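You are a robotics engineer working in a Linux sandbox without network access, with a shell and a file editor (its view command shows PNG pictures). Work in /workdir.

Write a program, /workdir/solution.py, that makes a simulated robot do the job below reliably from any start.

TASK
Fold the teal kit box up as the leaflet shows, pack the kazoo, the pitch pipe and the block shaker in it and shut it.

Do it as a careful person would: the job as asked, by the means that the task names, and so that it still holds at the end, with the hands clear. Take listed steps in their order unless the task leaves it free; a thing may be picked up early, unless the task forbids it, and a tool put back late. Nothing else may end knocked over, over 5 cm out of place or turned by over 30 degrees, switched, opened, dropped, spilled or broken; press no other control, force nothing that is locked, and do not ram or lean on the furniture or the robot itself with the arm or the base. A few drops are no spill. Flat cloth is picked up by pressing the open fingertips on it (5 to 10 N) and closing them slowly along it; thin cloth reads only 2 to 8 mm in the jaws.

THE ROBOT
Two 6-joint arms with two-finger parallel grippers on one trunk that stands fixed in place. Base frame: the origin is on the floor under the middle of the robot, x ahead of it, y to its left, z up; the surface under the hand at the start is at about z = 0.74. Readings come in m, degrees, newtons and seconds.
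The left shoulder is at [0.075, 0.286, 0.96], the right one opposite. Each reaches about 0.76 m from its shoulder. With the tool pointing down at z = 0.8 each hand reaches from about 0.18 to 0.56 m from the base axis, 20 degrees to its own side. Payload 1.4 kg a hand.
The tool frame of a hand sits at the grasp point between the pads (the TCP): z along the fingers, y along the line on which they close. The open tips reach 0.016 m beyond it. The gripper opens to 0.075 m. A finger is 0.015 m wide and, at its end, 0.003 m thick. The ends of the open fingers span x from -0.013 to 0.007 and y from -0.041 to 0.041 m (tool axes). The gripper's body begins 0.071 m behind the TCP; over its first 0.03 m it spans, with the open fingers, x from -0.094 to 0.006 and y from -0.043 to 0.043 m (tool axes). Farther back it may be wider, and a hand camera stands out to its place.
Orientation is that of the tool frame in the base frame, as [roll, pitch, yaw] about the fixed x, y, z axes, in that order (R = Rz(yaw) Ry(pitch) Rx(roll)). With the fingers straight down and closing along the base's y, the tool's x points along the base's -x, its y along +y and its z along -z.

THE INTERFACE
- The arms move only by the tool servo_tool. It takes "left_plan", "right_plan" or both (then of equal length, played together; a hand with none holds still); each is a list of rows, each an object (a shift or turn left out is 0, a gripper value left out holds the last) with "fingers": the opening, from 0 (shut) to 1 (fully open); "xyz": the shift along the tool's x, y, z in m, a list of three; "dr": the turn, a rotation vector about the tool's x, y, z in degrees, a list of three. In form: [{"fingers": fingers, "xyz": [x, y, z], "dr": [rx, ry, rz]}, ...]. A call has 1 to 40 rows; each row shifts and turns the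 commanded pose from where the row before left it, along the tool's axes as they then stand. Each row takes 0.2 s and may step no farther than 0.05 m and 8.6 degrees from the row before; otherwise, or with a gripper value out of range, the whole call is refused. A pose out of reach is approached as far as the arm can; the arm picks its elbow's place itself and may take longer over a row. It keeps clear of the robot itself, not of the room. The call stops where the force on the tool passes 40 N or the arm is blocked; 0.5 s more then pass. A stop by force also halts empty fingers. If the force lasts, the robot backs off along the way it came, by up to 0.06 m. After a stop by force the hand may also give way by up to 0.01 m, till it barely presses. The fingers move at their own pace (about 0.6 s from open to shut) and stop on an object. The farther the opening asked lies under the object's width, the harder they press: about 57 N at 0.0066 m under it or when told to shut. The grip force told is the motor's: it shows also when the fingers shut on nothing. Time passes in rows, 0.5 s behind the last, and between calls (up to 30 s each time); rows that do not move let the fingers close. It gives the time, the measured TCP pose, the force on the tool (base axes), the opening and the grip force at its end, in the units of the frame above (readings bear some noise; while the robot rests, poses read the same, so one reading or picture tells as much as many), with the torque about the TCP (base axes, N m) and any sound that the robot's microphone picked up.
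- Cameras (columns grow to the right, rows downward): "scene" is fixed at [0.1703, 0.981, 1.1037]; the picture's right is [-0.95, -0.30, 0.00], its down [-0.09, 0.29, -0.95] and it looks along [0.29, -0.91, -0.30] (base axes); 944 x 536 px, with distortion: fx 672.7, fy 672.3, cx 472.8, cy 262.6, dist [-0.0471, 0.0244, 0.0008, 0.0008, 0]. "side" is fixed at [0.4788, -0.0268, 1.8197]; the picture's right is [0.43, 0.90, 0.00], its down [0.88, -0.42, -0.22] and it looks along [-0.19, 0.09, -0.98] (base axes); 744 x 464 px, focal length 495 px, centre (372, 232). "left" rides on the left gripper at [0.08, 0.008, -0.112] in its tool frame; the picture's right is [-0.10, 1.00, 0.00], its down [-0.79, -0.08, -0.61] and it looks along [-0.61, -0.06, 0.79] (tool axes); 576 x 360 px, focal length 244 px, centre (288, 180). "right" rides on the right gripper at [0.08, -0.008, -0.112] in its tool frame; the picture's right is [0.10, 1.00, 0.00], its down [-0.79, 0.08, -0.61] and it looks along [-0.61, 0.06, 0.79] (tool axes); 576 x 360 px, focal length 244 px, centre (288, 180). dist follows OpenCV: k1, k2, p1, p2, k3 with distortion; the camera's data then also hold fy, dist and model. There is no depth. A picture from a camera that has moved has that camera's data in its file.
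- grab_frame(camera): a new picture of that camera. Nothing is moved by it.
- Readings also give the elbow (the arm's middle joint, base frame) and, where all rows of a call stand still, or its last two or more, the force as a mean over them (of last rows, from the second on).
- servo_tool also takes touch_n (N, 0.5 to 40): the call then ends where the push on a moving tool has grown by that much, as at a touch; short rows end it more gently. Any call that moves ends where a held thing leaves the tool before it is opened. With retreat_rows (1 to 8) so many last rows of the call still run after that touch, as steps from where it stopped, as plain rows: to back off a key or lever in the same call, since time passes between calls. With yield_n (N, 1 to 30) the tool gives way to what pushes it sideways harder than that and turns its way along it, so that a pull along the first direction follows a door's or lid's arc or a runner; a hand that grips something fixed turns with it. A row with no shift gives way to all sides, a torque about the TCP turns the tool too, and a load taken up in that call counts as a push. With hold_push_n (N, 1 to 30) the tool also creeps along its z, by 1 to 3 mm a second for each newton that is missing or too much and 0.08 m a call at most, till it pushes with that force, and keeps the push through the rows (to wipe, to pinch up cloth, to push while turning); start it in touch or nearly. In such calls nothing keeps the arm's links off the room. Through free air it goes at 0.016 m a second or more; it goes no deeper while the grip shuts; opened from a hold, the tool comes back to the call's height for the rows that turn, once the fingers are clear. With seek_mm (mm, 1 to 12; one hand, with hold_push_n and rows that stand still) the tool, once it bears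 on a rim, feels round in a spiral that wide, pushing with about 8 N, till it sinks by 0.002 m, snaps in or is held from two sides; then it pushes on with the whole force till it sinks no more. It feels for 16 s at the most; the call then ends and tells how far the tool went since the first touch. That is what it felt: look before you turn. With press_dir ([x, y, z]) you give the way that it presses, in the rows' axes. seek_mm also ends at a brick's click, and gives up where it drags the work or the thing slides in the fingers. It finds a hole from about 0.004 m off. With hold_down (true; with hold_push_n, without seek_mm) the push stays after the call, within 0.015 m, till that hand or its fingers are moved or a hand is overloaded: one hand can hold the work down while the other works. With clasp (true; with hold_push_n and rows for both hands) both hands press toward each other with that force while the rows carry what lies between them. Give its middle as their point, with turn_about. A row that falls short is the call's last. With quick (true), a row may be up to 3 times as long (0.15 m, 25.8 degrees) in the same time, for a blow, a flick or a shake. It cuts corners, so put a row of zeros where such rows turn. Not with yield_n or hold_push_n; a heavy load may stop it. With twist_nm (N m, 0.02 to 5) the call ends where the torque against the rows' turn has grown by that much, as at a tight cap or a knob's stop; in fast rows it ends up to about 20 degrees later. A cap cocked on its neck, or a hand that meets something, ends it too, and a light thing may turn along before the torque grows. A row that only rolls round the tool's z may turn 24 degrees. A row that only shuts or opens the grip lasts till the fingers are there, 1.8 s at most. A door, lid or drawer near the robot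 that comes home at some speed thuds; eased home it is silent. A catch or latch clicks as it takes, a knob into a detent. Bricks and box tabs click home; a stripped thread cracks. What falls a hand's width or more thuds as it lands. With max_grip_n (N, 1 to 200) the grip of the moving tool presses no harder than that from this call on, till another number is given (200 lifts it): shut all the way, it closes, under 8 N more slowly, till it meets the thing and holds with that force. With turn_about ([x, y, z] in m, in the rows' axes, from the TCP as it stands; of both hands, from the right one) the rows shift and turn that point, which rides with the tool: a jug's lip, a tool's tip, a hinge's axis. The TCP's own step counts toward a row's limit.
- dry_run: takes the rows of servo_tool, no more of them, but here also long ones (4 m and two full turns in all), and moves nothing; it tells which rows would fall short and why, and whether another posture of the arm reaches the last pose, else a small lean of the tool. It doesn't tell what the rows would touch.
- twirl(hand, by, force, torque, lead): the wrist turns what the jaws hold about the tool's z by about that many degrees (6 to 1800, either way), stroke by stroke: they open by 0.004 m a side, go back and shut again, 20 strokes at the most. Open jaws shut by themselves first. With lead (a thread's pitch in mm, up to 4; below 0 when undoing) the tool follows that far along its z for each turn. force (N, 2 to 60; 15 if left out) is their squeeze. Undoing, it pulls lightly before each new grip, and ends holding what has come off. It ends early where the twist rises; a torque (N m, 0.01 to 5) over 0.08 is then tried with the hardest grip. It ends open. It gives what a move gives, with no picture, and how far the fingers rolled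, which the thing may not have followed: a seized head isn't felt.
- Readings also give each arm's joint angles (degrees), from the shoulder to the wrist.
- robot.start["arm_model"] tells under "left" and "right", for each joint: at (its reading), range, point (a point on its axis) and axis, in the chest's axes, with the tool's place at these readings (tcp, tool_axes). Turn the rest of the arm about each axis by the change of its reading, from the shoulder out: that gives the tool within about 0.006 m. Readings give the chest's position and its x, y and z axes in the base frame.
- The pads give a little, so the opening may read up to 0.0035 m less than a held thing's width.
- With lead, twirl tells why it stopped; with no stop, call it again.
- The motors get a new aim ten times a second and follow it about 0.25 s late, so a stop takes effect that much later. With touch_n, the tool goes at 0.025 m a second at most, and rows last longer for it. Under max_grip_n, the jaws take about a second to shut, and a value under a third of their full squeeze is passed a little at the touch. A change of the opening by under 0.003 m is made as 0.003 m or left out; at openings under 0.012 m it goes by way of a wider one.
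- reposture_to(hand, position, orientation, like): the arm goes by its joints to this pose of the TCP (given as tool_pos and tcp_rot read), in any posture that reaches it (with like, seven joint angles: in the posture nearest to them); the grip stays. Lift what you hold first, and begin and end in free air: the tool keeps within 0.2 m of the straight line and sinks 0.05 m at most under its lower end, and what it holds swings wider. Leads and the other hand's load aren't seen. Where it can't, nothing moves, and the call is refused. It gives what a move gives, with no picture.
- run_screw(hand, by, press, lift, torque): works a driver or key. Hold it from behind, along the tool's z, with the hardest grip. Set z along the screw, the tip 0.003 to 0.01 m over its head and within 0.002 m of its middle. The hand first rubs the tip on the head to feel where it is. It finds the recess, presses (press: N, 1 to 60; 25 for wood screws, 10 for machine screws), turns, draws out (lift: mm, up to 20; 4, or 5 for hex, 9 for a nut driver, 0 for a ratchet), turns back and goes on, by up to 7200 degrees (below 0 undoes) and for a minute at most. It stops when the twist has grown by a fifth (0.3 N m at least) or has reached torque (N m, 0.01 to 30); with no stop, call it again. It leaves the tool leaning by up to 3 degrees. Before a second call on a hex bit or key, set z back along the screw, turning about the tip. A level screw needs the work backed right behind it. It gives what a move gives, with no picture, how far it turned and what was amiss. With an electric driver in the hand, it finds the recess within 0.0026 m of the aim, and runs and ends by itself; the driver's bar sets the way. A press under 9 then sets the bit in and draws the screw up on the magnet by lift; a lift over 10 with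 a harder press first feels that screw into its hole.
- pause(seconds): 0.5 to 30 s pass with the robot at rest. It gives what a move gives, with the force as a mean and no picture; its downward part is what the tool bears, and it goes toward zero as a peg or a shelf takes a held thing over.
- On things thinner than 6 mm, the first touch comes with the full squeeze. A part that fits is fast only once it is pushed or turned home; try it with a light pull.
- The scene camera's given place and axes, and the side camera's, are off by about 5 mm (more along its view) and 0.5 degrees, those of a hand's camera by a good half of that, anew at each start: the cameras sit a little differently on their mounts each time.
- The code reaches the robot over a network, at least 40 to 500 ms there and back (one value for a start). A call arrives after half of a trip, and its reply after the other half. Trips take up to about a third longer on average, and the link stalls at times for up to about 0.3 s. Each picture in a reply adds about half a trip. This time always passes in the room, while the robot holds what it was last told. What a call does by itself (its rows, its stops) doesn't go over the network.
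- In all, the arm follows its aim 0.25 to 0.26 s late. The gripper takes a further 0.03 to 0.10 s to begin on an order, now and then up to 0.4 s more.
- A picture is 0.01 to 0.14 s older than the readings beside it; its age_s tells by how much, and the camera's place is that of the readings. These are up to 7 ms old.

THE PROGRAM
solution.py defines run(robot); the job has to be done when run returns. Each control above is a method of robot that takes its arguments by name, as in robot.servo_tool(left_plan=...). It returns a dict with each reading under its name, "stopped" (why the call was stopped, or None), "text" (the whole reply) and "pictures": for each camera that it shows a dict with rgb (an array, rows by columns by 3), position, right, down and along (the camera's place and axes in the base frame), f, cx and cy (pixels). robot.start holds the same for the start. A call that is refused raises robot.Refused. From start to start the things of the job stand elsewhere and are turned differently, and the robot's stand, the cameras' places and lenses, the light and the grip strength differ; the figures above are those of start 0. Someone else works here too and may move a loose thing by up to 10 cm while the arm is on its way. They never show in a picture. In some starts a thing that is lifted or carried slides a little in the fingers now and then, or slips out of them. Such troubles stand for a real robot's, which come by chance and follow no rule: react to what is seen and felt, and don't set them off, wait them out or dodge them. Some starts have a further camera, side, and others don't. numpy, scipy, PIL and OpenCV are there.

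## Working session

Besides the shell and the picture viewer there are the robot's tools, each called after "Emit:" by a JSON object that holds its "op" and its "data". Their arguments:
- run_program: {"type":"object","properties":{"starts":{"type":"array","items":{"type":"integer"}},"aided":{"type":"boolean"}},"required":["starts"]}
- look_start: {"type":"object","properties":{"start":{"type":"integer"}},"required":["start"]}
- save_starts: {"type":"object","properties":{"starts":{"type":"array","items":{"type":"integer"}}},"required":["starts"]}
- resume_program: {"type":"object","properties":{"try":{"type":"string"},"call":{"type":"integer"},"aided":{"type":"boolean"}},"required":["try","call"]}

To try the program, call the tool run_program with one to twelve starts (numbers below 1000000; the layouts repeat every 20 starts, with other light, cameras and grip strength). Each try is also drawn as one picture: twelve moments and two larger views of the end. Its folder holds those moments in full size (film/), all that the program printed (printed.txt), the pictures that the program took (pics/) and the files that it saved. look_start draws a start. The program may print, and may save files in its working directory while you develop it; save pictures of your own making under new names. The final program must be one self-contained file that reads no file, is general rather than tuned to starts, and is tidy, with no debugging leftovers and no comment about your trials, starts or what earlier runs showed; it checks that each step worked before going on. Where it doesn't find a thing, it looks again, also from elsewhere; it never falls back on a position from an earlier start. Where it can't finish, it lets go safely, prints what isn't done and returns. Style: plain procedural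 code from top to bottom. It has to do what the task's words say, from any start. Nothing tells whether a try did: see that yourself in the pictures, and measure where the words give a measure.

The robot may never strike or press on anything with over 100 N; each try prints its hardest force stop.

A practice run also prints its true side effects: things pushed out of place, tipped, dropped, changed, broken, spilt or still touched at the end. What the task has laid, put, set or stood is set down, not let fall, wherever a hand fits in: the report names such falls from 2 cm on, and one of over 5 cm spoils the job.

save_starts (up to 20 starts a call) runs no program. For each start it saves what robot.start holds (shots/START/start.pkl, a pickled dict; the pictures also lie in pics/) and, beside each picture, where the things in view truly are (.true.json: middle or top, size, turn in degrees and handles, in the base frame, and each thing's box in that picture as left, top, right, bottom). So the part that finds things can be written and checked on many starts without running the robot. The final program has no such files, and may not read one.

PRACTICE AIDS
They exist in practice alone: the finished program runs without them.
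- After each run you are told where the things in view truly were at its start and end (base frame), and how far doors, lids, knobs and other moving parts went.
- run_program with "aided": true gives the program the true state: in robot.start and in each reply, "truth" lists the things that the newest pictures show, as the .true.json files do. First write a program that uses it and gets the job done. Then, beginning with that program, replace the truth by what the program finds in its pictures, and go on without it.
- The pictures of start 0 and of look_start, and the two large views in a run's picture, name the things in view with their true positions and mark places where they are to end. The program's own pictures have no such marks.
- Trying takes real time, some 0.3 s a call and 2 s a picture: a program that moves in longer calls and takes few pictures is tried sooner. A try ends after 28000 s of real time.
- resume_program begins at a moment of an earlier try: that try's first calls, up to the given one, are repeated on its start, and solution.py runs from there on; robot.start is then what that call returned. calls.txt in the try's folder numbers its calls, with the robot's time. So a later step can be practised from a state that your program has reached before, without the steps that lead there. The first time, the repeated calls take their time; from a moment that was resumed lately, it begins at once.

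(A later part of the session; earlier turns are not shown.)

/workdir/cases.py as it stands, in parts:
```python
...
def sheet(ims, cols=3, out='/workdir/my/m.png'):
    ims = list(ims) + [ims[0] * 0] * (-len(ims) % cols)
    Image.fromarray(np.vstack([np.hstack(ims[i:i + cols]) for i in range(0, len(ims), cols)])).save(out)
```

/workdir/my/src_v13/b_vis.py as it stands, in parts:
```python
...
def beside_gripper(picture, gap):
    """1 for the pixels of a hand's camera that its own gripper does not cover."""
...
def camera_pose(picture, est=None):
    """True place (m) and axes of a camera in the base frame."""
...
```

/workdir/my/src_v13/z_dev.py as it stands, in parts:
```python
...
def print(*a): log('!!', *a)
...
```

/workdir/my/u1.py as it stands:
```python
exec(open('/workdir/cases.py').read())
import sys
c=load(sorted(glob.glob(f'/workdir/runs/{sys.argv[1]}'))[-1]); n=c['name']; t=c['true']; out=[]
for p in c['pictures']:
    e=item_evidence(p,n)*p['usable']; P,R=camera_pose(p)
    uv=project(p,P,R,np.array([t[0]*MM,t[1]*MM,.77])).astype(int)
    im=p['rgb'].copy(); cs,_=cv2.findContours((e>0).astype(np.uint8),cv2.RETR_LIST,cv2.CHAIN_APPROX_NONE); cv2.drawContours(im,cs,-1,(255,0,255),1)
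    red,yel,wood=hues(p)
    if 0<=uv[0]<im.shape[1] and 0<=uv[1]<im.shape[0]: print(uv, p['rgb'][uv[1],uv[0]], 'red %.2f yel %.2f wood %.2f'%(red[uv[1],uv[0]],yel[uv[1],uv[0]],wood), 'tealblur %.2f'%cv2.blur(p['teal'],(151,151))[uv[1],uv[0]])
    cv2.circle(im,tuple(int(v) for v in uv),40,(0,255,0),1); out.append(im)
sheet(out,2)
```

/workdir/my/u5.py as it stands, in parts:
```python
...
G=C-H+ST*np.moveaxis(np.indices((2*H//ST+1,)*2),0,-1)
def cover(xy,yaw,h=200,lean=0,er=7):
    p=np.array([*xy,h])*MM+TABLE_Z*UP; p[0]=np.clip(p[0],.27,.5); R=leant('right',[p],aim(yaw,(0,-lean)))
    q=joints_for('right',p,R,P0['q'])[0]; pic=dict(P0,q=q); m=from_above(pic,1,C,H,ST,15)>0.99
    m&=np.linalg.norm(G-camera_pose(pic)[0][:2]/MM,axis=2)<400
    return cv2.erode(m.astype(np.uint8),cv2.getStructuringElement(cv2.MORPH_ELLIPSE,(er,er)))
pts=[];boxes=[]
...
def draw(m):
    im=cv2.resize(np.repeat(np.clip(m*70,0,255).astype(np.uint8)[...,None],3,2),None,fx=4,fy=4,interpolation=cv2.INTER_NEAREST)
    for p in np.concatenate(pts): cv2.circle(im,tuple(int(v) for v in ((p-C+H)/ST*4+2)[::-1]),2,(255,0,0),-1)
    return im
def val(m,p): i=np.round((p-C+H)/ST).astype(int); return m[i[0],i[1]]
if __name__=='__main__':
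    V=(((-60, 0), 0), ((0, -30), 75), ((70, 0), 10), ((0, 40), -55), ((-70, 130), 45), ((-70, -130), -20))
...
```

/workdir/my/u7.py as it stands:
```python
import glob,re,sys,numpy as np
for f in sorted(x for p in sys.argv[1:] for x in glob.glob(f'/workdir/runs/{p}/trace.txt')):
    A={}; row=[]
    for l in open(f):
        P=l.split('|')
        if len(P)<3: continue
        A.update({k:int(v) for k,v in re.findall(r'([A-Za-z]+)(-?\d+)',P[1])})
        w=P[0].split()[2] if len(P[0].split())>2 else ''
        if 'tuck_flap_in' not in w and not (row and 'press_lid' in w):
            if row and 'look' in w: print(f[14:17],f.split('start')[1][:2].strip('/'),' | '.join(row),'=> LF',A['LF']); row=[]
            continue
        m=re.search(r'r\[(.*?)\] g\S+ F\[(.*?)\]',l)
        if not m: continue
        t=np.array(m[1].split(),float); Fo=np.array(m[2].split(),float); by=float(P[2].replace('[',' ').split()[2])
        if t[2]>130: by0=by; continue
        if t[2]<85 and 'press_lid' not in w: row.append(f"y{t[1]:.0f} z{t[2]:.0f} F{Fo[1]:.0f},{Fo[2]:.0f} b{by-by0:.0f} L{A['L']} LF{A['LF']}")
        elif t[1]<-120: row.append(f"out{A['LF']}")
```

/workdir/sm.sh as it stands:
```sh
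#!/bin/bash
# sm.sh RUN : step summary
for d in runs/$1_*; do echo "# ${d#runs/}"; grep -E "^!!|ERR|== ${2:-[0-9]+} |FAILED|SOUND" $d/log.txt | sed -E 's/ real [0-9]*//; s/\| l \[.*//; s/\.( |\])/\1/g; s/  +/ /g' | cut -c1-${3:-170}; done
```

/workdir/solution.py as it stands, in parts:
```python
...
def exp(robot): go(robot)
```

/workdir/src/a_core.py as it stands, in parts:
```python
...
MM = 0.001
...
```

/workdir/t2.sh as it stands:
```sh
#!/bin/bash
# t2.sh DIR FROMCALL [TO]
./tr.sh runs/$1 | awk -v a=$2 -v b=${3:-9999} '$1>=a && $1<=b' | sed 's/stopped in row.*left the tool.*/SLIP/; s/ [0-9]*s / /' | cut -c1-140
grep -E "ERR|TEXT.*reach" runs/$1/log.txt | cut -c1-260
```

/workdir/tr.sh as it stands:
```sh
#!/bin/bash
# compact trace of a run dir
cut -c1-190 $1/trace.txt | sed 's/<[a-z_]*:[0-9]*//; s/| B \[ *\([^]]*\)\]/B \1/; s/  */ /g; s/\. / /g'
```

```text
truly, at the start (base frame, m): teal kit box middle [0.433, 0.174, 0.741], turned -3.0 degrees; kazoo middle [0.333, -0.059, 0.753], turned 142.0 degrees; teal kit box inside top [0.433, 0.176, 0.743], turned -3.0 degrees; pitch pipe middle [0.451, -0.118, 0.749], turned -1.0 degrees; block shaker middle [0.588, -0.124, 0.755], turned -3.0 degrees; teal kit box left side middle [0.329, 0.18, 0.741], turned to 0.0 degrees (shut 90.0, open 0.0); teal kit box left back ear middle [0.335, 0.288, 0.741], turned to 0.0 degrees (shut 90.0, open 0.0); teal kit box back wall middle [0.439, 0.283, 0.741], turned to -0.0 degrees (shut 90.0, open 0.0); teal kit box left front ear middle [0.323, 0.068, 0.741], turned to -0.0 degrees (shut 90.0, open 0.0); teal kit box left lid wing middle [0.351, 0.395, 0.741], turned to 0.0 degrees (shut 90.0, open 0.0); teal kit box front wall middle [0.427, 0.065, 0.741], turned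 to -0.0 degrees (shut 90.0, open 0.0); teal kit box lid middle [0.445, 0.387, 0.741], turned to 0.0 degrees (shut 90.0, open 0.0); teal kit box wall top middle [0.426, 0.039, 0.741], turned to -0.0 degrees (shut 90.0, open 0.0); teal kit box right side middle [0.537, 0.169, 0.741], turned to 0.0 degrees (shut 90.0, open 0.0); teal kit box inner wall middle [0.425, 0.014, 0.741], turned to 0.0 degrees (shut 90.0, open 0.0); teal kit box right back ear middle [0.543, 0.277, 0.741], turned to 0.0 degrees (shut 90.0, open 0.0)
truly, at the end (base frame, m): teal kit box middle [0.374, 0.051, 0.741], turned -3.0 degrees; kazoo middle [0.335, 0.057, 0.756], turned -92.0 degrees; teal kit box inside top [0.374, 0.053, 0.743], turned -3.0 degrees; pitch pipe middle [0.398, 0.01, 0.752], turned 72.0 degrees; block shaker middle [0.397, 0.087, 0.758], turned 88.0 degrees; blue patch lead middle [0.365, -0.457, 0.743]; yellow patch lead middle [0.445, -0.457, 0.743]; blue patch plug middle [0.345, -0.562, 0.747], turned 111.0 degrees; blue patch plug middle [0.385, -0.562, 0.747], turned 12.0 degrees; yellow patch plug middle [0.425, -0.562, 0.747], turned 171.0 degrees; yellow patch plug middle [0.465, -0.562, 0.747], turned 14.0 degrees; red patch lead middle [0.525, -0.457, 0.743]; red patch plug middle [0.505, -0.562, 0.747], turned 128.0 degrees; red patch plug middle [0.545, -0.562, 0.747], turned 130.0 degrees; teal kit box left back ear middle [0.321, 0.137, 0.764], turned to 89.3 degrees (shut 90.0, open 0.0); teal kit box back wall middle [0.378, 0.139, 0.764], turned to 87.1 degrees (shut 90.0, open 0.0)
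truly, parts that move: teal kit box left side turns from 90 (shut) to 0 (open) degrees: 0 at the start, 0 to 129.3 on the way, 89 at the end; teal kit box left back ear turns from 90 (shut) to 0 (open) degrees: 0 at the start, 0 to 151.3 on the way, 89.3 at the end; teal kit box back wall turns from 90 (shut) to 0 (open) degrees: -0 at the start, -0.1 to 90.6 on the way, 87.1 at the end; teal kit box left front ear turns from 90 (shut) to 0 (open) degrees: -0 at the start, -0 to 139.6 on the way, 89.6 at the end; teal kit box left lid wing turns from 90 (shut) to 0 (open) degrees: 0 at the start, 0 to 149.5 on the way, 88.8 at the end; teal kit box front wall turns from 90 (shut) to 0 (open) degrees: -0 at the start, -0.1 to 90.9 on the way, 89.5 at the end; teal kit box lid turns from 90 (shut) to 0 (open) degrees: 0 at the start, 0 to 92.2 on the way, 92.2 at the end; teal kit box wall top turns from 90 (shut) to 0 (open) degrees: -0 at the start, -1.7 to 79.7 on the way, 79.4 at the end

start 82: the program ran to its end; ended at 1828 s after 628 calls; force stops 0; side effects: none; picture: runs/108_start82/film.png
truly, at the start (base frame, m): teal kit box middle [0.378, 0.158, 0.741], turned 11.0 degrees; kazoo middle [0.453, -0.155, 0.753], turned -132.0 degrees; teal kit box inside top [0.378, 0.16, 0.743], turned 11.0 degrees; pitch pipe middle [0.569, -0.071, 0.749], turned 15.0 degrees; block shaker middle [0.473, -0.063, 0.755], turned 17.0 degrees; teal kit box left side middle [0.276, 0.139, 0.741], turned to 0.0 degrees (shut 90.0, open 0.0); teal kit box back wall middle [0.358, 0.265, 0.741], turned to -0.0 degrees (shut 90.0, open 0.0); teal kit box right side middle [0.481, 0.177, 0.741], turned to 0.0 degrees (shut 90.0, open 0.0); teal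 kit box front wall middle [0.399, 0.051, 0.741], turned to -0.0 degrees (shut 90.0, open 0.0); teal kit box left back ear middle [0.256, 0.246, 0.741], turned to 0.0 degrees (shut 90.0, open 0.0); teal kit box left front ear middle [0.297, 0.029, 0.741], turned to -0.0 degrees (shut 90.0, open 0.0); teal kit box inner wall middle [0.408, 0.0, 0.741], turned to 0.0 degrees (shut 90.0, open 0.0); teal kit box wall top middle [0.403, 0.025, 0.741], turned to -0.0 degrees (shut 90.0, open 0.0); teal kit box right back ear middle [0.461, 0.284, 0.741], turned to 0.0 degrees (shut 90.0, open 0.0); teal kit box right front ear middle [0.501, 0.067, 0.741], turned to -0.0 degrees (shut 90.0, open 0.0); teal kit box lid middle [0.339, 0.368, 0.741], turned to 0.0 degrees (shut 90.0, open 0.0)
truly, at the end (base frame, m): teal kit box middle [0.372, 0.047, 0.741], turned -3.0 degrees; teal kit box inside top [0.372, 0.049, 0.743], turned -3.0 degrees; pitch pipe middle [0.397, 0.008, 0.752], turned 78.0 degrees; block shaker middle [0.395, 0.071, 0.758], turned 87.0 degrees; blue patch lead middle [0.365, -0.457, 0.743]; yellow patch lead middle [0.445, -0.457, 0.743]; blue patch plug middle [0.345, -0.562, 0.747], turned 111.0 degrees; blue patch plug middle [0.385, -0.562, 0.747], turned 12.0 degrees; yellow patch plug middle [0.425, -0.562, 0.747], turned 171.0 degrees; yellow patch plug middle [0.465, -0.562, 0.747], turned 14.0 degrees; red patch lead middle [0.525, -0.457, 0.743]; red patch plug middle [0.505, -0.562, 0.747], turned 128.0 degrees; teal kit box left back ear middle [0.321, 0.134, 0.764], turned to 89.4 degrees (shut 90.0, open 0.0); red patch plug middle [0.545, -0.562, 0.747], turned 130.0 degrees; teal kit box back wall middle [0.377, 0.135, 0.764],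 turned to 87.1 degrees (shut 90.0, open 0.0); yellow patch lead middle [0.605, -0.457, 0.743]
truly, parts that move: teal kit box left side turns from 90 (shut) to 0 (open) degrees: 0 at the start, 0 to 134.1 on the way, 89.1 at the end; teal kit box back wall turns from 90 (shut) to 0 (open) degrees: -0 at the start, -0.1 to 90.6 on the way, 87.1 at the end; teal kit box right side turns from 90 (shut) to 0 (open) degrees: 0 at the start, 0 to 124.3 on the way, 89 at the end; teal kit box front wall turns from 90 (shut) to 0 (open) degrees: -0 at the start, -0.1 to 90.6 on the way, 89.4 at the end; teal kit box left back ear turns from 90 (shut) to 0 (open) degrees: 0 at the start, -1.9 to 145.9 on the way, 89.4 at the end; teal kit box left front ear turns from 90 (shut) to 0 (open) degrees: -0 at the start, -0 to 139.4 on the way, 89.6 at the end; teal kit box inner wall turns from 90 (shut) to 0 (open) degrees: 0 at the start, -0.1 to 128.6 on the way, 98.8 at the end; teal kit box wall top turns from 90 (shut) to 0 (open) degrees: -0 at the start, -1.6 to 80.4 on the way, 80.2 at the end

start 98: the program ran to its end; ended at 1657 s after 628 calls; force stops 0; side effects: none; picture: runs/108_start98/film.png
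truly, at the start (base frame, m): teal kit box middle [0.386, 0.136, 0.741], turned 6.0 degrees; kazoo middle [0.342, -0.276, 0.753], turned 56.0 degrees; teal kit box inside top [0.386, 0.138, 0.743], turned 6.0 degrees; pitch pipe middle [0.46, -0.216, 0.749], turned 15.0 degrees; block shaker middle [0.34, -0.111, 0.755], turned 96.0 degrees; teal kit box left side middle [0.282, 0.124, 0.741], turned to 0.0 degrees (shut 90.0, open 0.0); teal kit box left front ear middle [0.295, 0.013, 0.741], turned to -0.0 degrees (shut 90.0, open 0.0); teal kit box front wall middle [0.398, 0.028, 0.741], turned to -0.0 degrees (shut 90.0, open 0.0); teal kit box left back ear middle [0.27, 0.232, 0.741], turned to 0.0 degrees (shut 90.0, open 0.0); teal kit box wall top middle [0.401, 0.002, 0.741], turned to -0.0 degrees (shut 90.0, open 0.0); teal kit box back wall middle [0.374, 0.245, 0.741], turned to -0.0 degrees (shut 90.0, open 0.0); teal kit box inner wall middle [0.404, -0.024, 0.741], turned to 0.0 degrees (shut 90.0, open 0.0); teal kit box right side middle [0.489, 0.148, 0.741], turned to 0.0 degrees (shut 90.0, open 0.0); teal kit box right front ear middle [0.502, 0.037, 0.741], turned to -0.0 degrees (shut 90.0, open 0.0); teal kit box right back ear middle [0.477, 0.256, 0.741], turned to 0.0 degrees (shut 90.0, open 0.0); teal kit box left lid wing middle [0.268, 0.34, 0.741], turned to 0.0 degrees (shut 90.0, open 0.0)
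truly, at the end (base frame, m): teal kit box middle [0.376, 0.045, 0.741], turned -3.0 degrees; pitch pipe middle [0.4, -0.001, 0.752], turned 89.0 degrees; block shaker middle [0.402, 0.075, 0.758], turned 86.0 degrees; blue patch lead middle [0.315, -0.457, 0.743]; yellow patch lead middle [0.395, -0.457, 0.743]; blue patch plug middle [0.335, -0.562, 0.747], turned 12.0 degrees; blue patch plug middle [0.295, -0.562, 0.747], turned 111.0 degrees; yellow patch plug middle [0.375, -0.562, 0.747], turned 171.0 degrees; red patch lead middle [0.475, -0.457, 0.743]; yellow patch plug middle [0.415, -0.562, 0.747], turned 14.0 degrees; red patch plug middle [0.455, -0.562, 0.747], turned 128.0 degrees; red patch plug middle [0.495, -0.562, 0.747], turned 130.0 degrees; yellow patch lead middle [0.555, -0.457, 0.743]; yellow patch plug middle [0.535, -0.562, 0.747], turned 171.0 degrees; teal kit box left back ear middle [0.324, 0.132, 0.764], turned to 89.3 degrees (shut 90.0, open 0.0); teal kit box back wall middle [0.38, 0.133, 0.764], turned to 87.1 degrees (shut 90.0, open 0.0)
truly, parts that move: teal kit box left side turns from 90 (shut) to 0 (open) degrees: 0 at the start, 0 to 130.2 on the way, 89.1 at the end; teal kit box left front ear turns from 90 (shut) to 0 (open) degrees: -0 at the start, -0 to 138.2 on the way, 89.6 at the end; teal kit box front wall turns from 90 (shut) to 0 (open) degrees: -0 at the start, -0.2 to 91.5 on the way, 89.4 at the end; teal kit box left back ear turns from 90 (shut) to 0 (open) degrees: 0 at the start, -1.9 to 145.3 on the way, 89.3 at the end; teal kit box wall top turns from 90 (shut) to 0 (open) degrees: -0 at the start, -1.7 to 80.5 on the way, 80 at the end; teal kit box back wall turns from 90 (shut) to 0 (open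) degrees: -0 at the start, -0.1 to 90.6 on the way, 87.1 at the end; teal kit box inner wall turns from 90 (shut) to 0 (open) degrees: 0 at the start, 0 to 125 on the way, 98.9 at the end; teal kit box right side turns from 90 (shut) to 0 (open) degrees: 0 at the start, 0 to 130.4 on the way, 89.1 at the end
```

```bash
cd /workdir; ./sm.sh 108 12 200 | grep -v SOUND; python3 my/u7.py '108*'
```

```text
# 108_start81
[801 1985s] == 12 shut | BW87 nS89 nBE89 fS91 FW90 fBE89 nFE90 WT80 L92 fFE90 IW99 fW91 nW94 LF87 | box [376 53 -2]
!! The box is folded, packed and shut.
# 108_start82
[627 1828s] == 12 shut | nS89 BW87 fS89 FW89 nBE89 nFE90 IW99 WT80 fBE89 fFE90 L92 nW91 fW92 LF87 | box [372 47 -3]
!! The box is folded, packed and shut.
# 108_start83
[706 1916s] == 12 shut | nS89 FW89 nFE90 WT80 IW99 BW87 fS90 nBE89 fFE90 fBE89 L92 nW90 fW89 LF87 | box [374 47 -4]
!! The box is folded, packed and shut.
# 108_start85
[735 1937s] == 12 shut | FW89 WT80 nS89 BW87 fS90 fBE89 nBE89 fFE90 L92 fW90 nW94 IW99 nFE90 LF87 | box [379 43 -4]
!! The box is folded, packed and shut.
# 108_start86
!! Trying to pack the instruments: the fingers missed the kazoo.
[604 1663s] FAILED | nBE88 nS89 nW96 BW38 nFE90 fBE89 fS89 fW91 FW90 LF53 WT80 IW99 fFE90 | box [376 44 -5] 
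[821 2165s] == 12 shut | nBE89 nS89 nW94 BW87 nFE90 L92 fBE89 fS89 fW90 FW90 LF87 WT80 IW100 fFE90 | box [377 53 -4]
!! The box is folded, packed and shut.
# 108_start87
[609 1608s] == 12 shut | FW89 fS89 WT81 nS89 fFE90 IW98 BW87 nFE90 fBE89 nBE89 L92 nW92 fW89 LF87 | box [377 47 -2]
!! The box is folded, packed and shut.
# 108_start88
[698 1817s] == 12 shut | nS89 nBE89 BW87 nFE90 nW89 FW90 L92 WT79 fS89 IW100 fBE89 fW88 LF87 fFE90 | box [374 51 -3]
!! The box is folded, packed and shut.
# 108_start90
!! Trying to pack the instruments: the fingers missed the kazoo.
[665 1780s] FAILED | nS89 nBE87 nFE90 BW38 FW89 fS89 fBE88 nW96 fW89 LF53 WT81 fFE90 IW98 | box [372 48 -4] 
!! Trying to pack the instruments: the pitch pipe is out of reach.
[696 1834s] FAILED | nS89 nBE87 nFE90 BW38 FW89 fS89 fBE88 nW96 fW89 LF53 WT81 fFE90 IW98 | box [372 48 -4] 
[815 2123s] == 12 shut | nS89 nBE89 nFE90 BW87 FW89 fS89 fBE89 L92 nW96 fW89 LF87 WT81 fFE90 IW98 | box [372 50 -4]
!! The box is folded, packed and shut.
# 108_start95
!! Trying to fold the lid's wings and flap up: the box has slid from its place.
[483 1301s] FAILED | FW89 nS89 WT81 fS89 nFE90 IW98 fFE90 nBE84 fBE83 nW50 fW93 | box [388 40 -12] 
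[798 2049s] == 12 shut | FW89 nS89 WT80 fS89 nFE90 BW87 IW98 fFE90 nBE89 fBE89 L92 nW93 fW92 LF87 | box [377 48 -2]
!! The box is folded, packed and shut.
# 108_start96
!! Trying to pack the instruments: a move was cut short (out of reach).
[641 1589s] FAILED | FW89 WT80 fS89 fFE90 IW99 nS89 nFE90 BW38 fBE88 nBE87 nW92 fW89 LF53 | box [362 48 -2] 
!! The right hand is not clear: the right hand cannot reach [0.204, -0.138, 0.86].
!! Trying to pack the instruments: a move was cut short (out of reach).
[683 1633s] FAILED | FW89 WT80 fS89 fFE90 IW99 nS89 nFE90 BW38 fBE88 nBE87 nW92 fW89 LF53 | box [362 48 -2] 
!! The right hand is not clear: the right hand cannot reach [0.202, -0.136, 0.86].
!! Trying to pack the instruments: a move was cut short (out of reach).
[724 1677s] FAILED | FW89 WT80 fS89 fFE90 IW99 nS89 nFE90 BW38 fBE88 nBE87 nW92 fW89 LF53 | box [362 48 -2] 
!! The right hand is not clear: the right hand cannot reach [0.203, -0.136, 0.86].
!! Trying to pack the instruments: a move was cut short (out of reach).
[766 1722s] FAILED | FW89 WT80 fS89 fFE90 IW99 nS89 nFE90 BW38 fBE88 nBE87 nW92 fW89 LF53 | box [362 48 -2] 
!! The right hand is not clear: the right hand cannot reach [0.203, -0.136, 0.86].
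!! Not done: pack the instruments; shut the lid.
# 108_start98
[627 1656s] == 12 shut | nS89 nFE90 FW89 nBE89 WT80 BW87 IW99 fS89 fFE90 fBE89 nW92 L92 fW92 LF87 | box [376 45 -3]
!! The box is folded, packed and shut.
# 108_start99
[660 1822s] == 12 shut | nS89 nBE89 nFE90 IW98 WT80 BW87 FW89 nW91 L93 fS90 fBE89 fW92 LF87 fFE90 | box [376 48 -5]
!! The box is folded, packed and shut.
108 81 y-72 z75 F-4,1 b5 L79 LF86 | y-73 z50 F-4,1 b6 L86 LF92 | out90 => LF 88
108 82 y-71 z76 F-4,2 b4 L78 LF86 | y-72 z53 F-4,3 b5 L85 LF91 | out91 => LF 88
108 83 y-70 z76 F-4,2 b2 L76 LF94 | y-69 z55 F-4,2 b3 L81 LF103 | out91 => LF 88
108 85 y-72 z74 F-6,1 b4 L80 LF84 | y-72 z53 F-3,2 b5 L84 LF95 | out90 => LF 88
108 86 y-72 z76 F-5,2 b5 L79 LF83 | y-70 z73 F-8,12 b6 L82 LF76 | y-68 z75 F-6,2 b8 L82 LF75 | y-68 z73 F-9,11 b8 L82 LF75 | y-67 z75 F-8,3 b9 L82 LF75 | y-66 z73 F-13,12 b9 L82 LF74 | out54 => LF 41
108 86 y-72 z76 F-5,1 b3 L78 LF88 | y-72 z53 F-4,1 b4 L85 LF96 | out90 => LF 88
108 87 y-70 z77 F-4,2 b4 L78 LF86 | y-71 z55 F-4,3 b5 L84 LF94 | out90 => LF 88
108 88 y-71 z76 F-4,1 b7 L79 LF79 | y-71 z53 F-3,2 b8 L84 LF91 | out90 => LF 88
108 90 y-70 z77 F-4,1 b3 L77 LF91 | y-71 z55 F-3,1 b4 L83 LF97 | out90 => LF 88
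108 95 y-72 z77 F-5,2 b8 L79 LF77 | y-70 z54 F-3,2 b9 L82 LF94 | out90 => LF 88
108 98 y-70 z77 F-5,2 b2 L76 LF87 | y-69 z55 F-4,1 b3 L82 LF96 | out91 => LF 88
108 99 y-70 z76 F-5,2 b7 L79 LF79 | y-68 z54 F-4,2 b9 L82 LF94 | out90 => LF 88
```

```bash
cd /workdir && sed -n '/== 10/,/FAILED/p' runs/108_start96/log.txt | cut -c1-420; ./t2.sh 108_start96 605 645 | cut -c1-250 | tail -32; echo ======; for s in 86 90; do grep -B100 -m1 "== 1 " runs/108_start$s/log.txt | grep "spot" | cut -c1-200; sed -n '/== 10/,/== 11/p' runs/108_start$s/log.txt | grep -v " fit " | cut -c1-300 | head -22; done; echo =====; grep -n TEXT runs/108_start83/log.txt | cut -c1-300; grep -i "force" runs/108_start83/trace.txt runs/108_start90/trace.txt | cut -c1-300
```

```text
[557 1466s real 1548] == 10 raise_back_wall | FW89 WT80 fS89 fFE90 IW99 nS89 nFE90 BW38 fBE88 nBE87 nW92 fW89 LF53 | box [362.  48.  -2.]
   resume 10 at 558
  561 fit r ok 110/126 d[ 1.  0. -0.]  box [361.  50.  -2.] err [-1.  2.  0.]
  567 spot kazoo n1 [ 303.5 -254.    30. ] true [ 297. -254.   32.   13.    0.]
  581 spot kazoo n1 [ 303. -253.   30.] true [ 297. -254.   32.   13.    0.]
  602 spot kazoo n1 [ 332.5 -210.5   15. ] true [ 324. -212.   16.   13.    0.]
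  610 fit r ok 77/100 d[-1. -1. -0.]  box [361.  51.  -1.] err [-1.  3.  1.]
  618 fit r ok 115/132 d[-1.  2. -0.]  box [362.  49.  -2.] err [0. 1. 0.]
  618 spot kazoo n1 [323.1  53.1  87. ] true [323.  45.  89.  16.   0.]
  625 spot pitch n1 [ 200.5 -139.5    0. ] true [ 200. -140.   26.    9.    0.]
  639 spot pitch n1 [ 199.5 -139.     0. ] true [ 200. -140.   26.    9.    0.]
   TEXT right hand out of reach, approached as far as the arm can: row 3 (row 3: the arm would meet the robot's body; short by 0.007 m and 5.0 degrees)
   TEXT right hand out of reach, approached as far as the arm can: row 1 (row 1: the arm would meet the robot's body; short by 0.017 m and 6.0 degrees)
!! Trying to pack the instruments: a move was cut short (out of reach).
[641 1589s real 1640] FAILED | FW89 WT80 fS89 fFE90 IW99 nS89 nFE90 BW38 fBE88 nBE87 nW92 fW89 LF53 | box [362.  48.  -2.] | l [-52.9 369.6 241.4] g0.0 | r [-152.  -191.6   72.5] g75.0
605 take:1443 | B 362 48 -2 | r[ -23.8 -263.9 2.6] g45.5/0 F[-4 -0 5.] 
606 close_on:333 | B 362 48 -2 | r[ -21.7 -263.6 2.6] g23.5/16 F[-2 -2 2.] 
607 close_on:333 | B 362 48 -2 | r[ -21.7 -263.6 2.6] g23.5/16 F[-2 -1 1.] 
608 take:1447 | B 362 48 -2 | r[ -20.1 -262.9 65.7] g23.5/17 F[-1 -0 -2.] 
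609 pack:1540 | B 362 48 -2 | r[ -39.5 -120.6 63.8] g23.5/16 F[-3 -3 0.] 
611 set_down:1455 | B 362 48 -2 | r[-40.1 0.7 63.2] g23.5/16 F[-4 -4 -0.] 
612 set_down:1459 | B 362 48 -2 | r[-40.7 2.2 14.2] g23.5/16 F[0 1 1.] 
613 set_down:1460 | B 362 48 -2 | r[-40.3 2.5 6.5] g23.5/16 F[-1 -1 1.] 
614 set_down:1462 | B 362 48 -2 | r[-38.9 -10 44.4] g35.5/0 F[ 2 3 -1.] 
615 insist:278 | B 362 48 -2 | r[-39 -10 44.2] g35.5/0 F[ 2 3 -2.] 
616 insist:278 | B 362 48 -2 | r[-38.5 -10.6 89.1] g35.5/0 F[-1 1 -0.] 
617 travel:249 | B 362 48 -2 | r[ -0.7 -46 104.4] g75.0/0 F[-0 -1 -0.] 
624 travel:249 | B 362 48 -2 | r[-144.9 -199.9 83.3] g75.0/0 F[ 0 -0 -0.] 
627 travel:249 | B 362 48 -2 | r[ -23.5 -310.1 219.1] g0.0/38 F[ 0 1 -2.] 
630 travel:249 | B 362 48 -2 | r[ -43 -230.2 221.5] g0.0/38 F[4 1 2.] 
632 travel:249 | B 362 48 -2 | r[ 44.9 -228.4 217.1] g0.0/38 F[-5 -2 -1.] 
638 travel:249 | B 362 48 -2 | r[-149 -187.2 84.1] g75.0/0 F[ 2 2 -0.] 
640 travel:249 | B 362 48 -2 | r[-151.9 -191.6 72.4] g75.0/0 F[0 0 3.] 
641 take:1441 | B 362 48 -2 | r[-152 -191.6 72.5] g75.0/0 F[1 0 1.] 
643 insist:278 | B 362 48 -2 | r[-152 -191.6 72.5] g75.0/0 F[ 1 -1 2.] 
   TEXT right hand out of reach, approached as far as the arm can: row 3 (row 3: the arm would meet the robot's body; short by 0.007 m and 5.0 degrees)
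   TEXT right hand out of reach, approached as far as the arm can: row 1 (row 1: the arm would meet the robot's body; short by 0.017 m and 6.0 degrees)
   TEXT right hand out of reach, approached as far as the arm can: row 2 (row 2: the arm would meet the robot's body; short by 0.005 m and 3.0 degrees)
   TEXT right hand out of reach, approached as far as the arm can: row 1 (row 1: the arm would meet the robot's body; short by 0.017 m and 8.0 degrees)
   TEXT right hand out of reach, approached as far as the arm can: row 3 (row 3: the arm would meet the robot's body; short by 0.006 m and 5.0 degrees)
   TEXT right hand out of reach, approached as far as the arm can: row 1 (row 1: the arm would meet the robot's body; short by 0.018 m and 7.0 degrees)
   TEXT right hand out of reach, approached as far as the arm can: row 2 (row 2: the arm would meet the robot's body; short by 0.003 m and 2.0 degrees)
   TEXT right hand out of reach, approached as far as the arm can: row 1 (row 1: the arm would meet the robot's body; short by 0.018 m and 7.0 degrees)
======
  26 spot pitch n3 [ 543.5 -195.5    0. ] true [ 545. -192.   75.    9.    0.]
  26 spot kazoo n3 [421. -87. 357.] true [415. -82. 176.  13.   0.]
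  26 spot block n3 [711.5 -77.    0. ] true [706. -78.   0.  15.   0.]
  37 spot kazoo n1 [420.5 -80.  357. ] true [415. -82. 176.  13.   0.]
[589 1636s real 1741] == 10 raise_back_wall | nBE88 nS89 nW96 BW38 nFE90 fBE89 fS89 fW91 FW90 LF53 WT80 IW99 fFE90 | box [376.  44.  -5.]
   resume 10 at 590
  599 spot kazoo n1 [ 369.5 -212.    12. ] true [ 361. -210.   12.   13.    0.]
!! Trying to pack the instruments: the fingers missed the kazoo.
[604 1663s real 1759] FAILED | nBE88 nS89 nW96 BW38 nFE90 fBE89 fS89 fW91 FW90 LF53 WT80 IW99 fFE90 | box [376.  44.  -5.] | l [-89.7 366.6 242.7] g0.0 | r [  18.4 -259.4    1.8] g0.0
  622 spot kazoo n1 [ 382.5 -284.5  204. ] true [ 373. -282.   15.   13.    0.]
  628 spot kazoo n1 [ 380.5 -285.    15. ] true [ 373. -282.   15.   13.    0.]
  647 spot kazoo n1 [337.7  54.7  81. ] true [337.  46.  83.  16.   0.]
  649 spot pitch n1 [ 544.  -196.5    0. ] true [ 545. -192.   75.    9.    0.]
  668 spot pitch n1 [400.    7.7   0. ] true [401.   3. 147.  12.   0.]
  668 spot kazoo n1 [336.   56.2 255. ] true [337.  46.  83.  16.   0.]
  670 spot block n1 [701.5 -81.    6. ] true [706. -78.   0.  15.   0.]
  680 spot block n1 [703.5 -74.5   9. ] true [706. -78.   0.  15.   0.]
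  702 spot block n1 [ 378.  -212.5  162. ] true [ 373. -210.  159.   15.    0.]
  718 spot pitch n1 [401.1   9.4   0. ] true [401.   3. 147.  12.   0.]
  718 spot kazoo n1 [335.6  56.4 255. ] true [337.  46.  83.  16.   0.]
  718 spot block n1 [404.1  84.4  84. ] true [403.  71.  84.  18.   0.]
[718 1848s real 1899] == 11 pack | nBE88 nS89 nW96 BW38 nFE90 fBE89 fS89 fW91 FW90 LF53 WT80 IW99 fFE90 | box [376.  44.  -5.]
  27 spot pitch n3 [786.5 -27.5   0. ] true [426. -13. 170.   9.   0.]
  27 spot kazoo n3 [ 440.5 -136.5  192. ] true [ 446. -129.   10.   13.    0.]
  27 spot block n3 [287.  -18.5 153. ] true [290.  -6. 150.  15.   0.]
  45 spot block n1 [287.5  -4.5 153. ] true [290.  -6. 150.  15.   0.]
[651 1750s real 1911] == 10 raise_back_wall | nS89 nBE87 nFE90 BW38 FW89 fS89 fBE88 nW96 fW89 LF53 WT81 fFE90 IW98 | box [372.  48.  -4.]
   resume 10 at 652
  657 spot kazoo n1 [ 452.  -165.5  195. ] true [ 454. -162.   14.   13.    0.]
  659 spot kazoo n1 [ 453.  -164.5  195. ] true [ 454. -162.   14.   13.    0.]
!! Trying to pack the instruments: the fingers missed the kazoo.
[665 1780s real 1934] FAILED | nS89 nBE87 nFE90 BW38 FW89 fS89 fBE88 nW96 fW89 LF53 WT81 fFE90 IW98 | box [372.  48.  -4.] | l [-76.  364.9 241.9] g0.0 | r [ 104.5 -199.9   18.5] g0.0
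  678 spot kazoo n1 [ 440.5 -172.5  177. ] true [ 442. -171.  178.   13.    0.]
  680 spot kazoo n1 [ 438.5 -171.5  177. ] true [ 442. -171.  178.   13.    0.]
  696 spot kazoo n1 [332.4  53.3 264. ] true [333.  55.  86.  16.   0.]
!! Trying to pack the instruments: the pitch pipe is out of reach.
[696 1834s real 1980] FAILED | nS89 nBE87 nFE90 BW38 FW89 fS89 fBE88 nW96 fW89 LF53 WT81 fFE90 IW98 | box [372.  48.  -4.] | l [-79.1 365.  241.7] g0.0 | r [ -1.9 -42.7 105.2] g75.0
  707 spot kazoo n1 [330.7  53.3 267. ] true [333.  55.  86.  16.   0.]
  715 spot pitch n3 [ 462.5 -126.5    0. ] true [ 465. -123.  170.    9.    0.]
  717 spot pitch n1 [ 463. -123.    0.] true [ 465. -123.  170.    9.    0.]
  736 spot pitch n1 [394.8  14.8   0. ] true [394.  10.  54.  12.   0.]
  736 spot kazoo n1 [330.8  54.3 264. ] true [333.  55.  86.  16.   0.]
  742 spot block n1 [ 372. -211.    3.] true [ 370. -209.    3.   15.    0.]
  758 spot pitch n1 [394.7  14.9   0. ] true [394.  10.  54.  12.   0.]
  758 spot kazoo n1 [330.7  54.4 264. ] true [333.  55.  86.  16.   0.]
  758 spot block n1 [397.7  88.4  84. ] true [396.  76.  86.  18.   0.]
[758 1938s real 2054] == 11 pack | nS89 nBE87 nFE90 BW38 FW89 fS89 fBE88 nW96 fW89 LF53 WT81 fFE90 IW98 | box [372.  48.  -4.]
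=====
29:   TEXT stops so far: 1, the hardest at 40 N / stopped in row 26 (left hand): the force on the tool passed its limit at 40 N (the readings are from after the stop); the commanded pose is now the measured one
66:   TEXT stops so far: 1, the hardest at 40 N / stopped in row 4 (right hand): the held thing left the tool; the commanded pose is now the measured one
67:   TEXT stops so far: 1, the hardest at 40 N / stopped in row 7 (right hand): the held thing left the tool; the commanded pose is now the measured one
68:   TEXT stops so far: 1, the hardest at 40 N / stopped in row 8 (right hand): the held thing left the tool; the commanded pose is now the measured one
69:   TEXT stops so far: 1, the hardest at 40 N / stopped in row 1 (right hand): the held thing left the tool; the commanded pose is now the measured one
70:   TEXT stops so far: 1, the hardest at 40 N / stopped in row 5 (right hand): the held thing left the tool; the commanded pose is now the measured one
runs/108_start83/trace.txt:133 340s pinch:1067<pinch:1840 | nS16 | B [355. 102.  -1.] | l[-102.8    6.7   16.2] g49.6/0 F[-1.  0. -0.] stopped in row 26 (left hand): the force on the tool passed its limit at 40 N (the readings are from after the stop); the commanded pose is now the measured one
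runs/108_start90/trace.txt:109 214s pinch:1067<pinch:1840 | fS10 | B [359. 107.   0.] | l[97.9 -2.7 11.3] g48.5/0 F[1. 1. 1.] stopped in row 23 (left hand): the force on the tool passed its limit at 40 N (the readings are from after the stop); the commanded pose is now the measured one
runs/108_start90/trace.txt:119 234s pinch:1067<pinch:1840 | fS11 | B [354. 107.   2.] | l[98.6 -2.7  9.7] g42.8/0 F[ 1. -0.  3.] stopped in row 23 (left hand): the force on the tool passed its limit at 40 N (the readings are from after the stop); the commanded pose is now the measured one
```

```bash
cd /workdir && python3 my/u1.py '108_start90/c/spot_027_8*'; grep -h "spot .* n[3-6] " runs/108*/log.txt | awk '{print $3,$4}' | sort | uniq -c; grep -n "dry" runs/108_start96/trace.txt | sed -n '1,200p' | cut -c1-220 | awk -F: '$1>0' | tail -75 | head -30
```

```text
[369 202] [237 241 243] red 0.01 yel -0.01 wood 0.33 tealblur -0.36
[467   2] [95 98 98] red -0.00 yel -0.00 wood 0.34 tealblur -1.00
     12 block n3
     12 kazoo n3
     13 pitch n3
146:   dry <genexpr> left hand would fall short: row 9 (row 9: the arm would meet the robot's body; short by 0.003 m and 0.0 degrees; no clear posture reaches the last pose from here; it does
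431:   dry <genexpr> right hand would fall short: row 9 (row 9: the arm would meet the robot's body; short by 0.03 m and 5.0 degrees; no clear posture reaches the last pose from here; it does
440:   dry <genexpr> right hand would fall short: row 6, 7, 8, 9 (row 6: the arm would meet the robot's body; short by 0.004 m and 0.0 degrees; no clear posture reaches the last pose from her
441:   dry <genexpr> right hand would fall short: row 7, 8, 9 (row 7: the arm would meet the robot's body; short by 0.005 m and 0.0 degrees; no clear posture reaches the last pose from here; 
442:   dry <genexpr> right hand would fall short: row 6, 7, 8, 9 (row 6: the arm would meet the robot's body; short by 0.004 m and 0.0 degrees; no clear posture reaches the last pose from her
443:   dry <genexpr> right hand would fall short: row 7, 8, 9 (row 7: the arm would meet the robot's body; short by 0.005 m and 1.0 degrees; no clear posture reaches the last pose from here; 
444:   dry <genexpr> right hand would fall short: row 7, 8, 9 (row 7: the arm would meet the robot's body; short by 0.005 m and 1.0 degrees; no clear posture reaches the last pose from here; 
445:   dry <genexpr> right hand would fall short: row 6, 7, 8, 9 (row 6: the arm would meet the robot's body; short by 0.003 m and 1.0 degrees; no clear posture reaches the last pose from her
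446:   dry <genexpr> right hand would fall short: row 6, 7, 8, 9 (row 6: the arm would meet the robot's body; short by 0.004 m and 2.0 degrees; no clear posture reaches the last pose from her
447:   dry <genexpr> right hand would fall short: row 6, 7, 8, 9 (row 6: the arm would meet the robot's body; short by 0.005 m and 3.0 degrees; no clear posture reaches the last pose from her
448:   dry <genexpr> right hand would fall short: row 6, 7, 8, 9 (row 6: the arm would meet the robot's body; short by 0.005 m and 3.0 degrees; no clear posture reaches the last pose from her
449:   dry <genexpr> right hand would fall short: row 5, 6, 7, 8, 9 (row 5: the arm would meet the robot's body; short by 0.003 m and 3.0 degrees; no clear posture reaches the last pose from 
455:   dry <genexpr> right hand would fall short: row 8, 9 (row 8: the arm would meet the robot's body; short by 0.005 m and 1.0 degrees; no clear posture reaches the last pose from here; it 
464:   dry <genexpr> right hand would fall short: row 5, 6, 7, 8, 9 (row 5: the arm would meet the robot's body; short by 0.005 m and 0.0 degrees; no clear posture reaches the last pose from 
465:   dry <genexpr> right hand would fall short: row 6, 7, 8, 9 (row 6: the arm would meet the robot's body; short by 0.005 m and 0.0 degrees; no clear posture reaches the last pose from her
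466:   dry <genexpr> right hand would fall short: row 6, 7, 8, 9 (row 6: the arm would meet the robot's body; short by 0.005 m and 1.0 degrees; no clear posture reaches the last pose from her
467:   dry <genexpr> right hand would fall short: row 6, 7, 8, 9 (row 6: the arm would meet the robot's body; short by 0.005 m and 1.0 degrees; no clear posture reaches the last pose from her
468:   dry <genexpr> right hand would fall short: row 6, 7, 8, 9 (row 6: the arm would meet the robot's body; short by 0.005 m and 2.0 degrees; no clear posture reaches the last pose from her
469:   dry <genexpr> right hand would fall short: row 6, 7, 8, 9 (row 6: the arm would meet the robot's body; short by 0.005 m and 2.0 degrees; no clear posture reaches the last pose from her
470:   dry <genexpr> right hand would fall short: row 5, 6, 7, 8, 9 (row 5: the arm would meet the robot's body; short by 0.004 m and 2.0 degrees; no clear posture reaches the last pose from 
471:   dry <genexpr> right hand would fall short: row 5, 6, 7, 8, 9 (row 5: the arm would meet the robot's body; short by 0.004 m and 3.0 degrees; no clear posture reaches the last pose from 
472:   dry <genexpr> right hand would fall short: row 5, 6, 7, 8, 9 (row 5: the arm would meet the robot's body; short by 0.004 m and 4.0 degrees; no clear posture reaches the last pose from 
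478:   dry <genexpr> right hand would fall short: row 8, 9 (row 8: the arm would meet the robot's body; short by 0.007 m and 1.0 degrees; no clear posture reaches the last pose from here; it 
487:   dry <genexpr> right hand would fall short: row 6, 7, 8, 9 (row 6: the arm would meet the robot's body; short by 0.005 m and 0.0 degrees; no clear posture reaches the last pose from her
488:   dry <genexpr> right hand would fall short: row 7, 8, 9 (row 7: the arm would meet the robot's body; short by 0.005 m and 0.0 degrees; no clear posture reaches the last pose from here; 
489:   dry <genexpr> right hand would fall short: row 5, 6, 7, 8, 9 (row 5: the arm would meet the robot's body; short by 0.003 m and 0.0 degrees; no clear posture reaches the last pose from 
490:   dry <genexpr> right hand would fall short: row 7, 8, 9 (row 7: the arm would meet the robot's body; short by 0.005 m and 1.0 degrees; no clear posture reaches the last pose from here; 
491:   dry <genexpr> right hand would fall short: row 6, 7, 8, 9 (row 6: the arm would meet the robot's body; short by 0.003 m and 1.0 degrees; no clear posture reaches the last pose from her
492:   dry <genexpr> right hand would fall short: row 6, 7, 8, 9 (row 6: the arm would meet the robot's body; short by 0.004 m and 2.0 degrees; no clear posture reaches the last pose from her
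493:   dry <genexpr> right hand would fall short: row 6, 7, 8, 9 (row 6: the arm would meet the robot's body; short by 0.005 m and 2.0 degrees; no clear posture reaches the last pose from her
```

View /workdir/my/m.png

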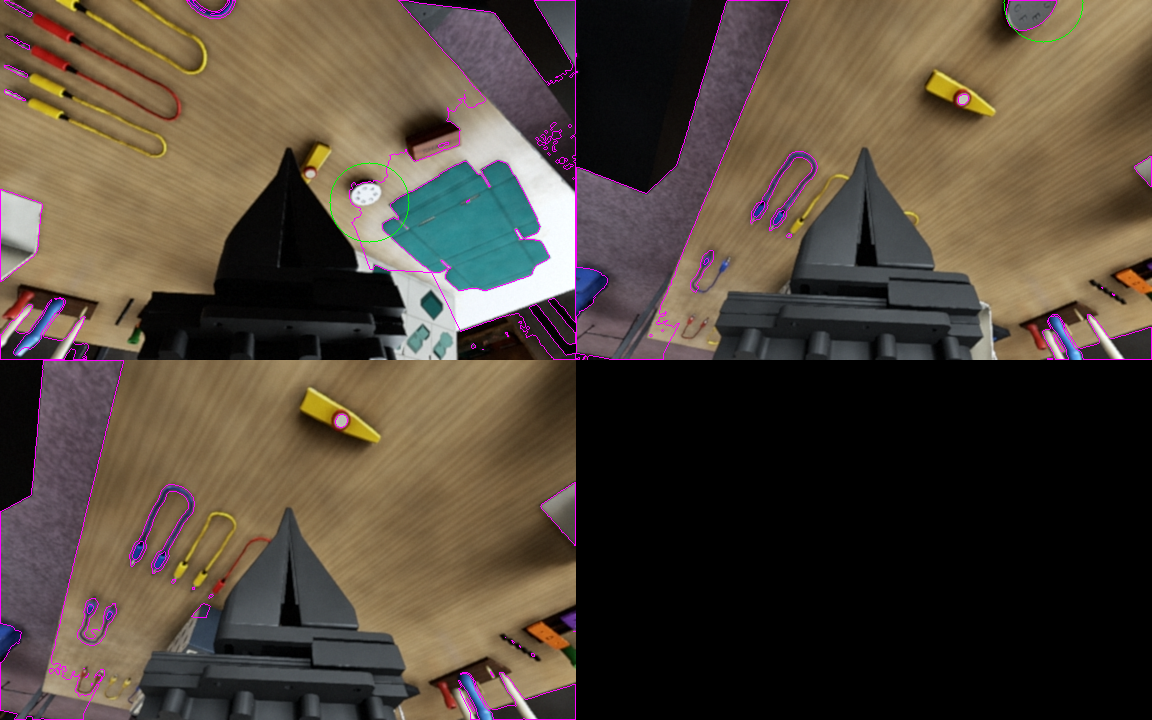

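```bash
cd /workdir && awk '/^632 /,/^643 /' runs/108_start96/trace.txt | cut -c1-200; sed -n '630,645p' runs/108_start96/calls.txt | cut -c1-700; cat t2.sh
```

```text
632 1580s travel:249<look_down_on:912 |  | B [362.  48.  -2.] | r[  44.9 -228.4  217.1] g0.0/38 F[-5. -2. -1.] 
638 1586s travel:249<hover_over:1426 |  | B [362.  48.  -2.] | r[-149.  -187.2   84.1] g75.0/0 F[ 2.  2. -0.] 
640 1588s travel:249<take:1440 |  | B [362.  48.  -2.] | r[-151.9 -191.6   72.4] g75.0/0 F[0. 0. 3.] 
641 1589s take:1441<set_aside:1473 |  | B [362.  48.  -2.] | r[-152.  -191.6   72.5] g75.0/0 F[1. 0. 1.] 
643 1591s insist:278<lift:386 |  | B [362.  48.  -2.] | r[-152.  -191.6   72.5] g75.0/0 F[ 1. -1.  2.] 
630 1576.6 s servo_tool
631 1576.8 s grab_frame
632 1579.7 s servo_tool
633 1579.9 s grab_frame
634 1580.2 s dry_run
635 1580.5 s dry_run
636 1580.7 s dry_run
637 1580.9 s dry_run
638 1586.3 s servo_tool
639 1586.6 s grab_frame
640 1588.0 s servo_tool
641 1589.0 s servo_tool
642 1589.2 s grab_frame
643 1590.8 s servo_tool
644 1591.0 s dry_run
645 1591.3 s dry_run
#!/bin/bash
# t2.sh DIR FROMCALL [TO]
./tr.sh runs/$1 | awk -v a=$2 -v b=${3:-9999} '$1>=a && $1<=b' | sed 's/stopped in row.*left the tool.*/SLIP/; s/ [0-9]*s / /' | cut -c1-140
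grep -E "ERR|TEXT.*reach" runs/$1/log.txt | cut -c1-260
```

```bash
cd /workdir && cat > my/u6.py <<'E'
exec(open('/workdir/my/u5.py').read().split("if __name__")[0].replace("    return cv2.erode","    d=G-camera_pose(pic)[0][:2]/MM; m&=~((d[...,1]>abs(d[...,0])*.9)&(np.linalg.norm(d,axis=2)>190))\n    return cv2.erode"))
W=sum(np.exp(-np.linalg.norm(G-p,axis=2)**2/2/45**2) for p in np.concatenate(pts)); W*=(G[...,0]>=195)&(np.linalg.norm(G-[60,-300],axis=2)<700); W/=W.sum()
P0['gap']=0; P0['usable']=beside_gripper(P0,0); out=[]
for V in (((330, -260, 30), (310, -180, -60), (400, -180, -60), (330, -160, 0), (280, -340, 10), (480, -220, 30)),
          ((330, -260, 30), (310, -180, -60), (400, -70, -60), (280, -60, -15), (290, -340, -10), (480, -200, 10)),
          ((310, -260, 30), (300, -200, -60), (400, -70, -60), (270, -70, -30), (470, -260, -60), (460, -180, 0))):
    n=0
    for x,y,yaw in V:
        n=n+cover((x,y),yaw,220); print((x,y,yaw),round((W*(n>0)).sum(),3),round((W*(n>1)).sum(),3),sum(val(n,p)==0 for p in np.concatenate(pts)))
        if (x,y,yaw) in (V[2],V[5]): out.append(draw(n*.8))
sheet(out,6)
E
python3 my/u6.py
```

```text
(330, -260, 30) 0.278 0.0 48
(310, -180, -60) 0.804 0.119 13
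(400, -180, -60) 0.847 0.592 10
(330, -160, 0) 0.896 0.773 7
(280, -340, 10) 0.897 0.784 7
(480, -220, 30) 0.902 0.8 7
(330, -260, 30) 0.278 0.0 48
(310, -180, -60) 0.804 0.119 13
(400, -70, -60) 0.89 0.524 6
(280, -60, -15) 0.956 0.606 2
(290, -340, -10) 0.963 0.722 2
(480, -200, 10) 0.974 0.795 1
(310, -260, 30) 0.288 0.0 46
(300, -200, -60) 0.782 0.144 12
(400, -70, -60) 0.889 0.522 6
(270, -70, -30) 0.963 0.595 1
(470, -260, -60) 0.989 0.731 0
(460, -180, 0) 0.99 0.851 0
```

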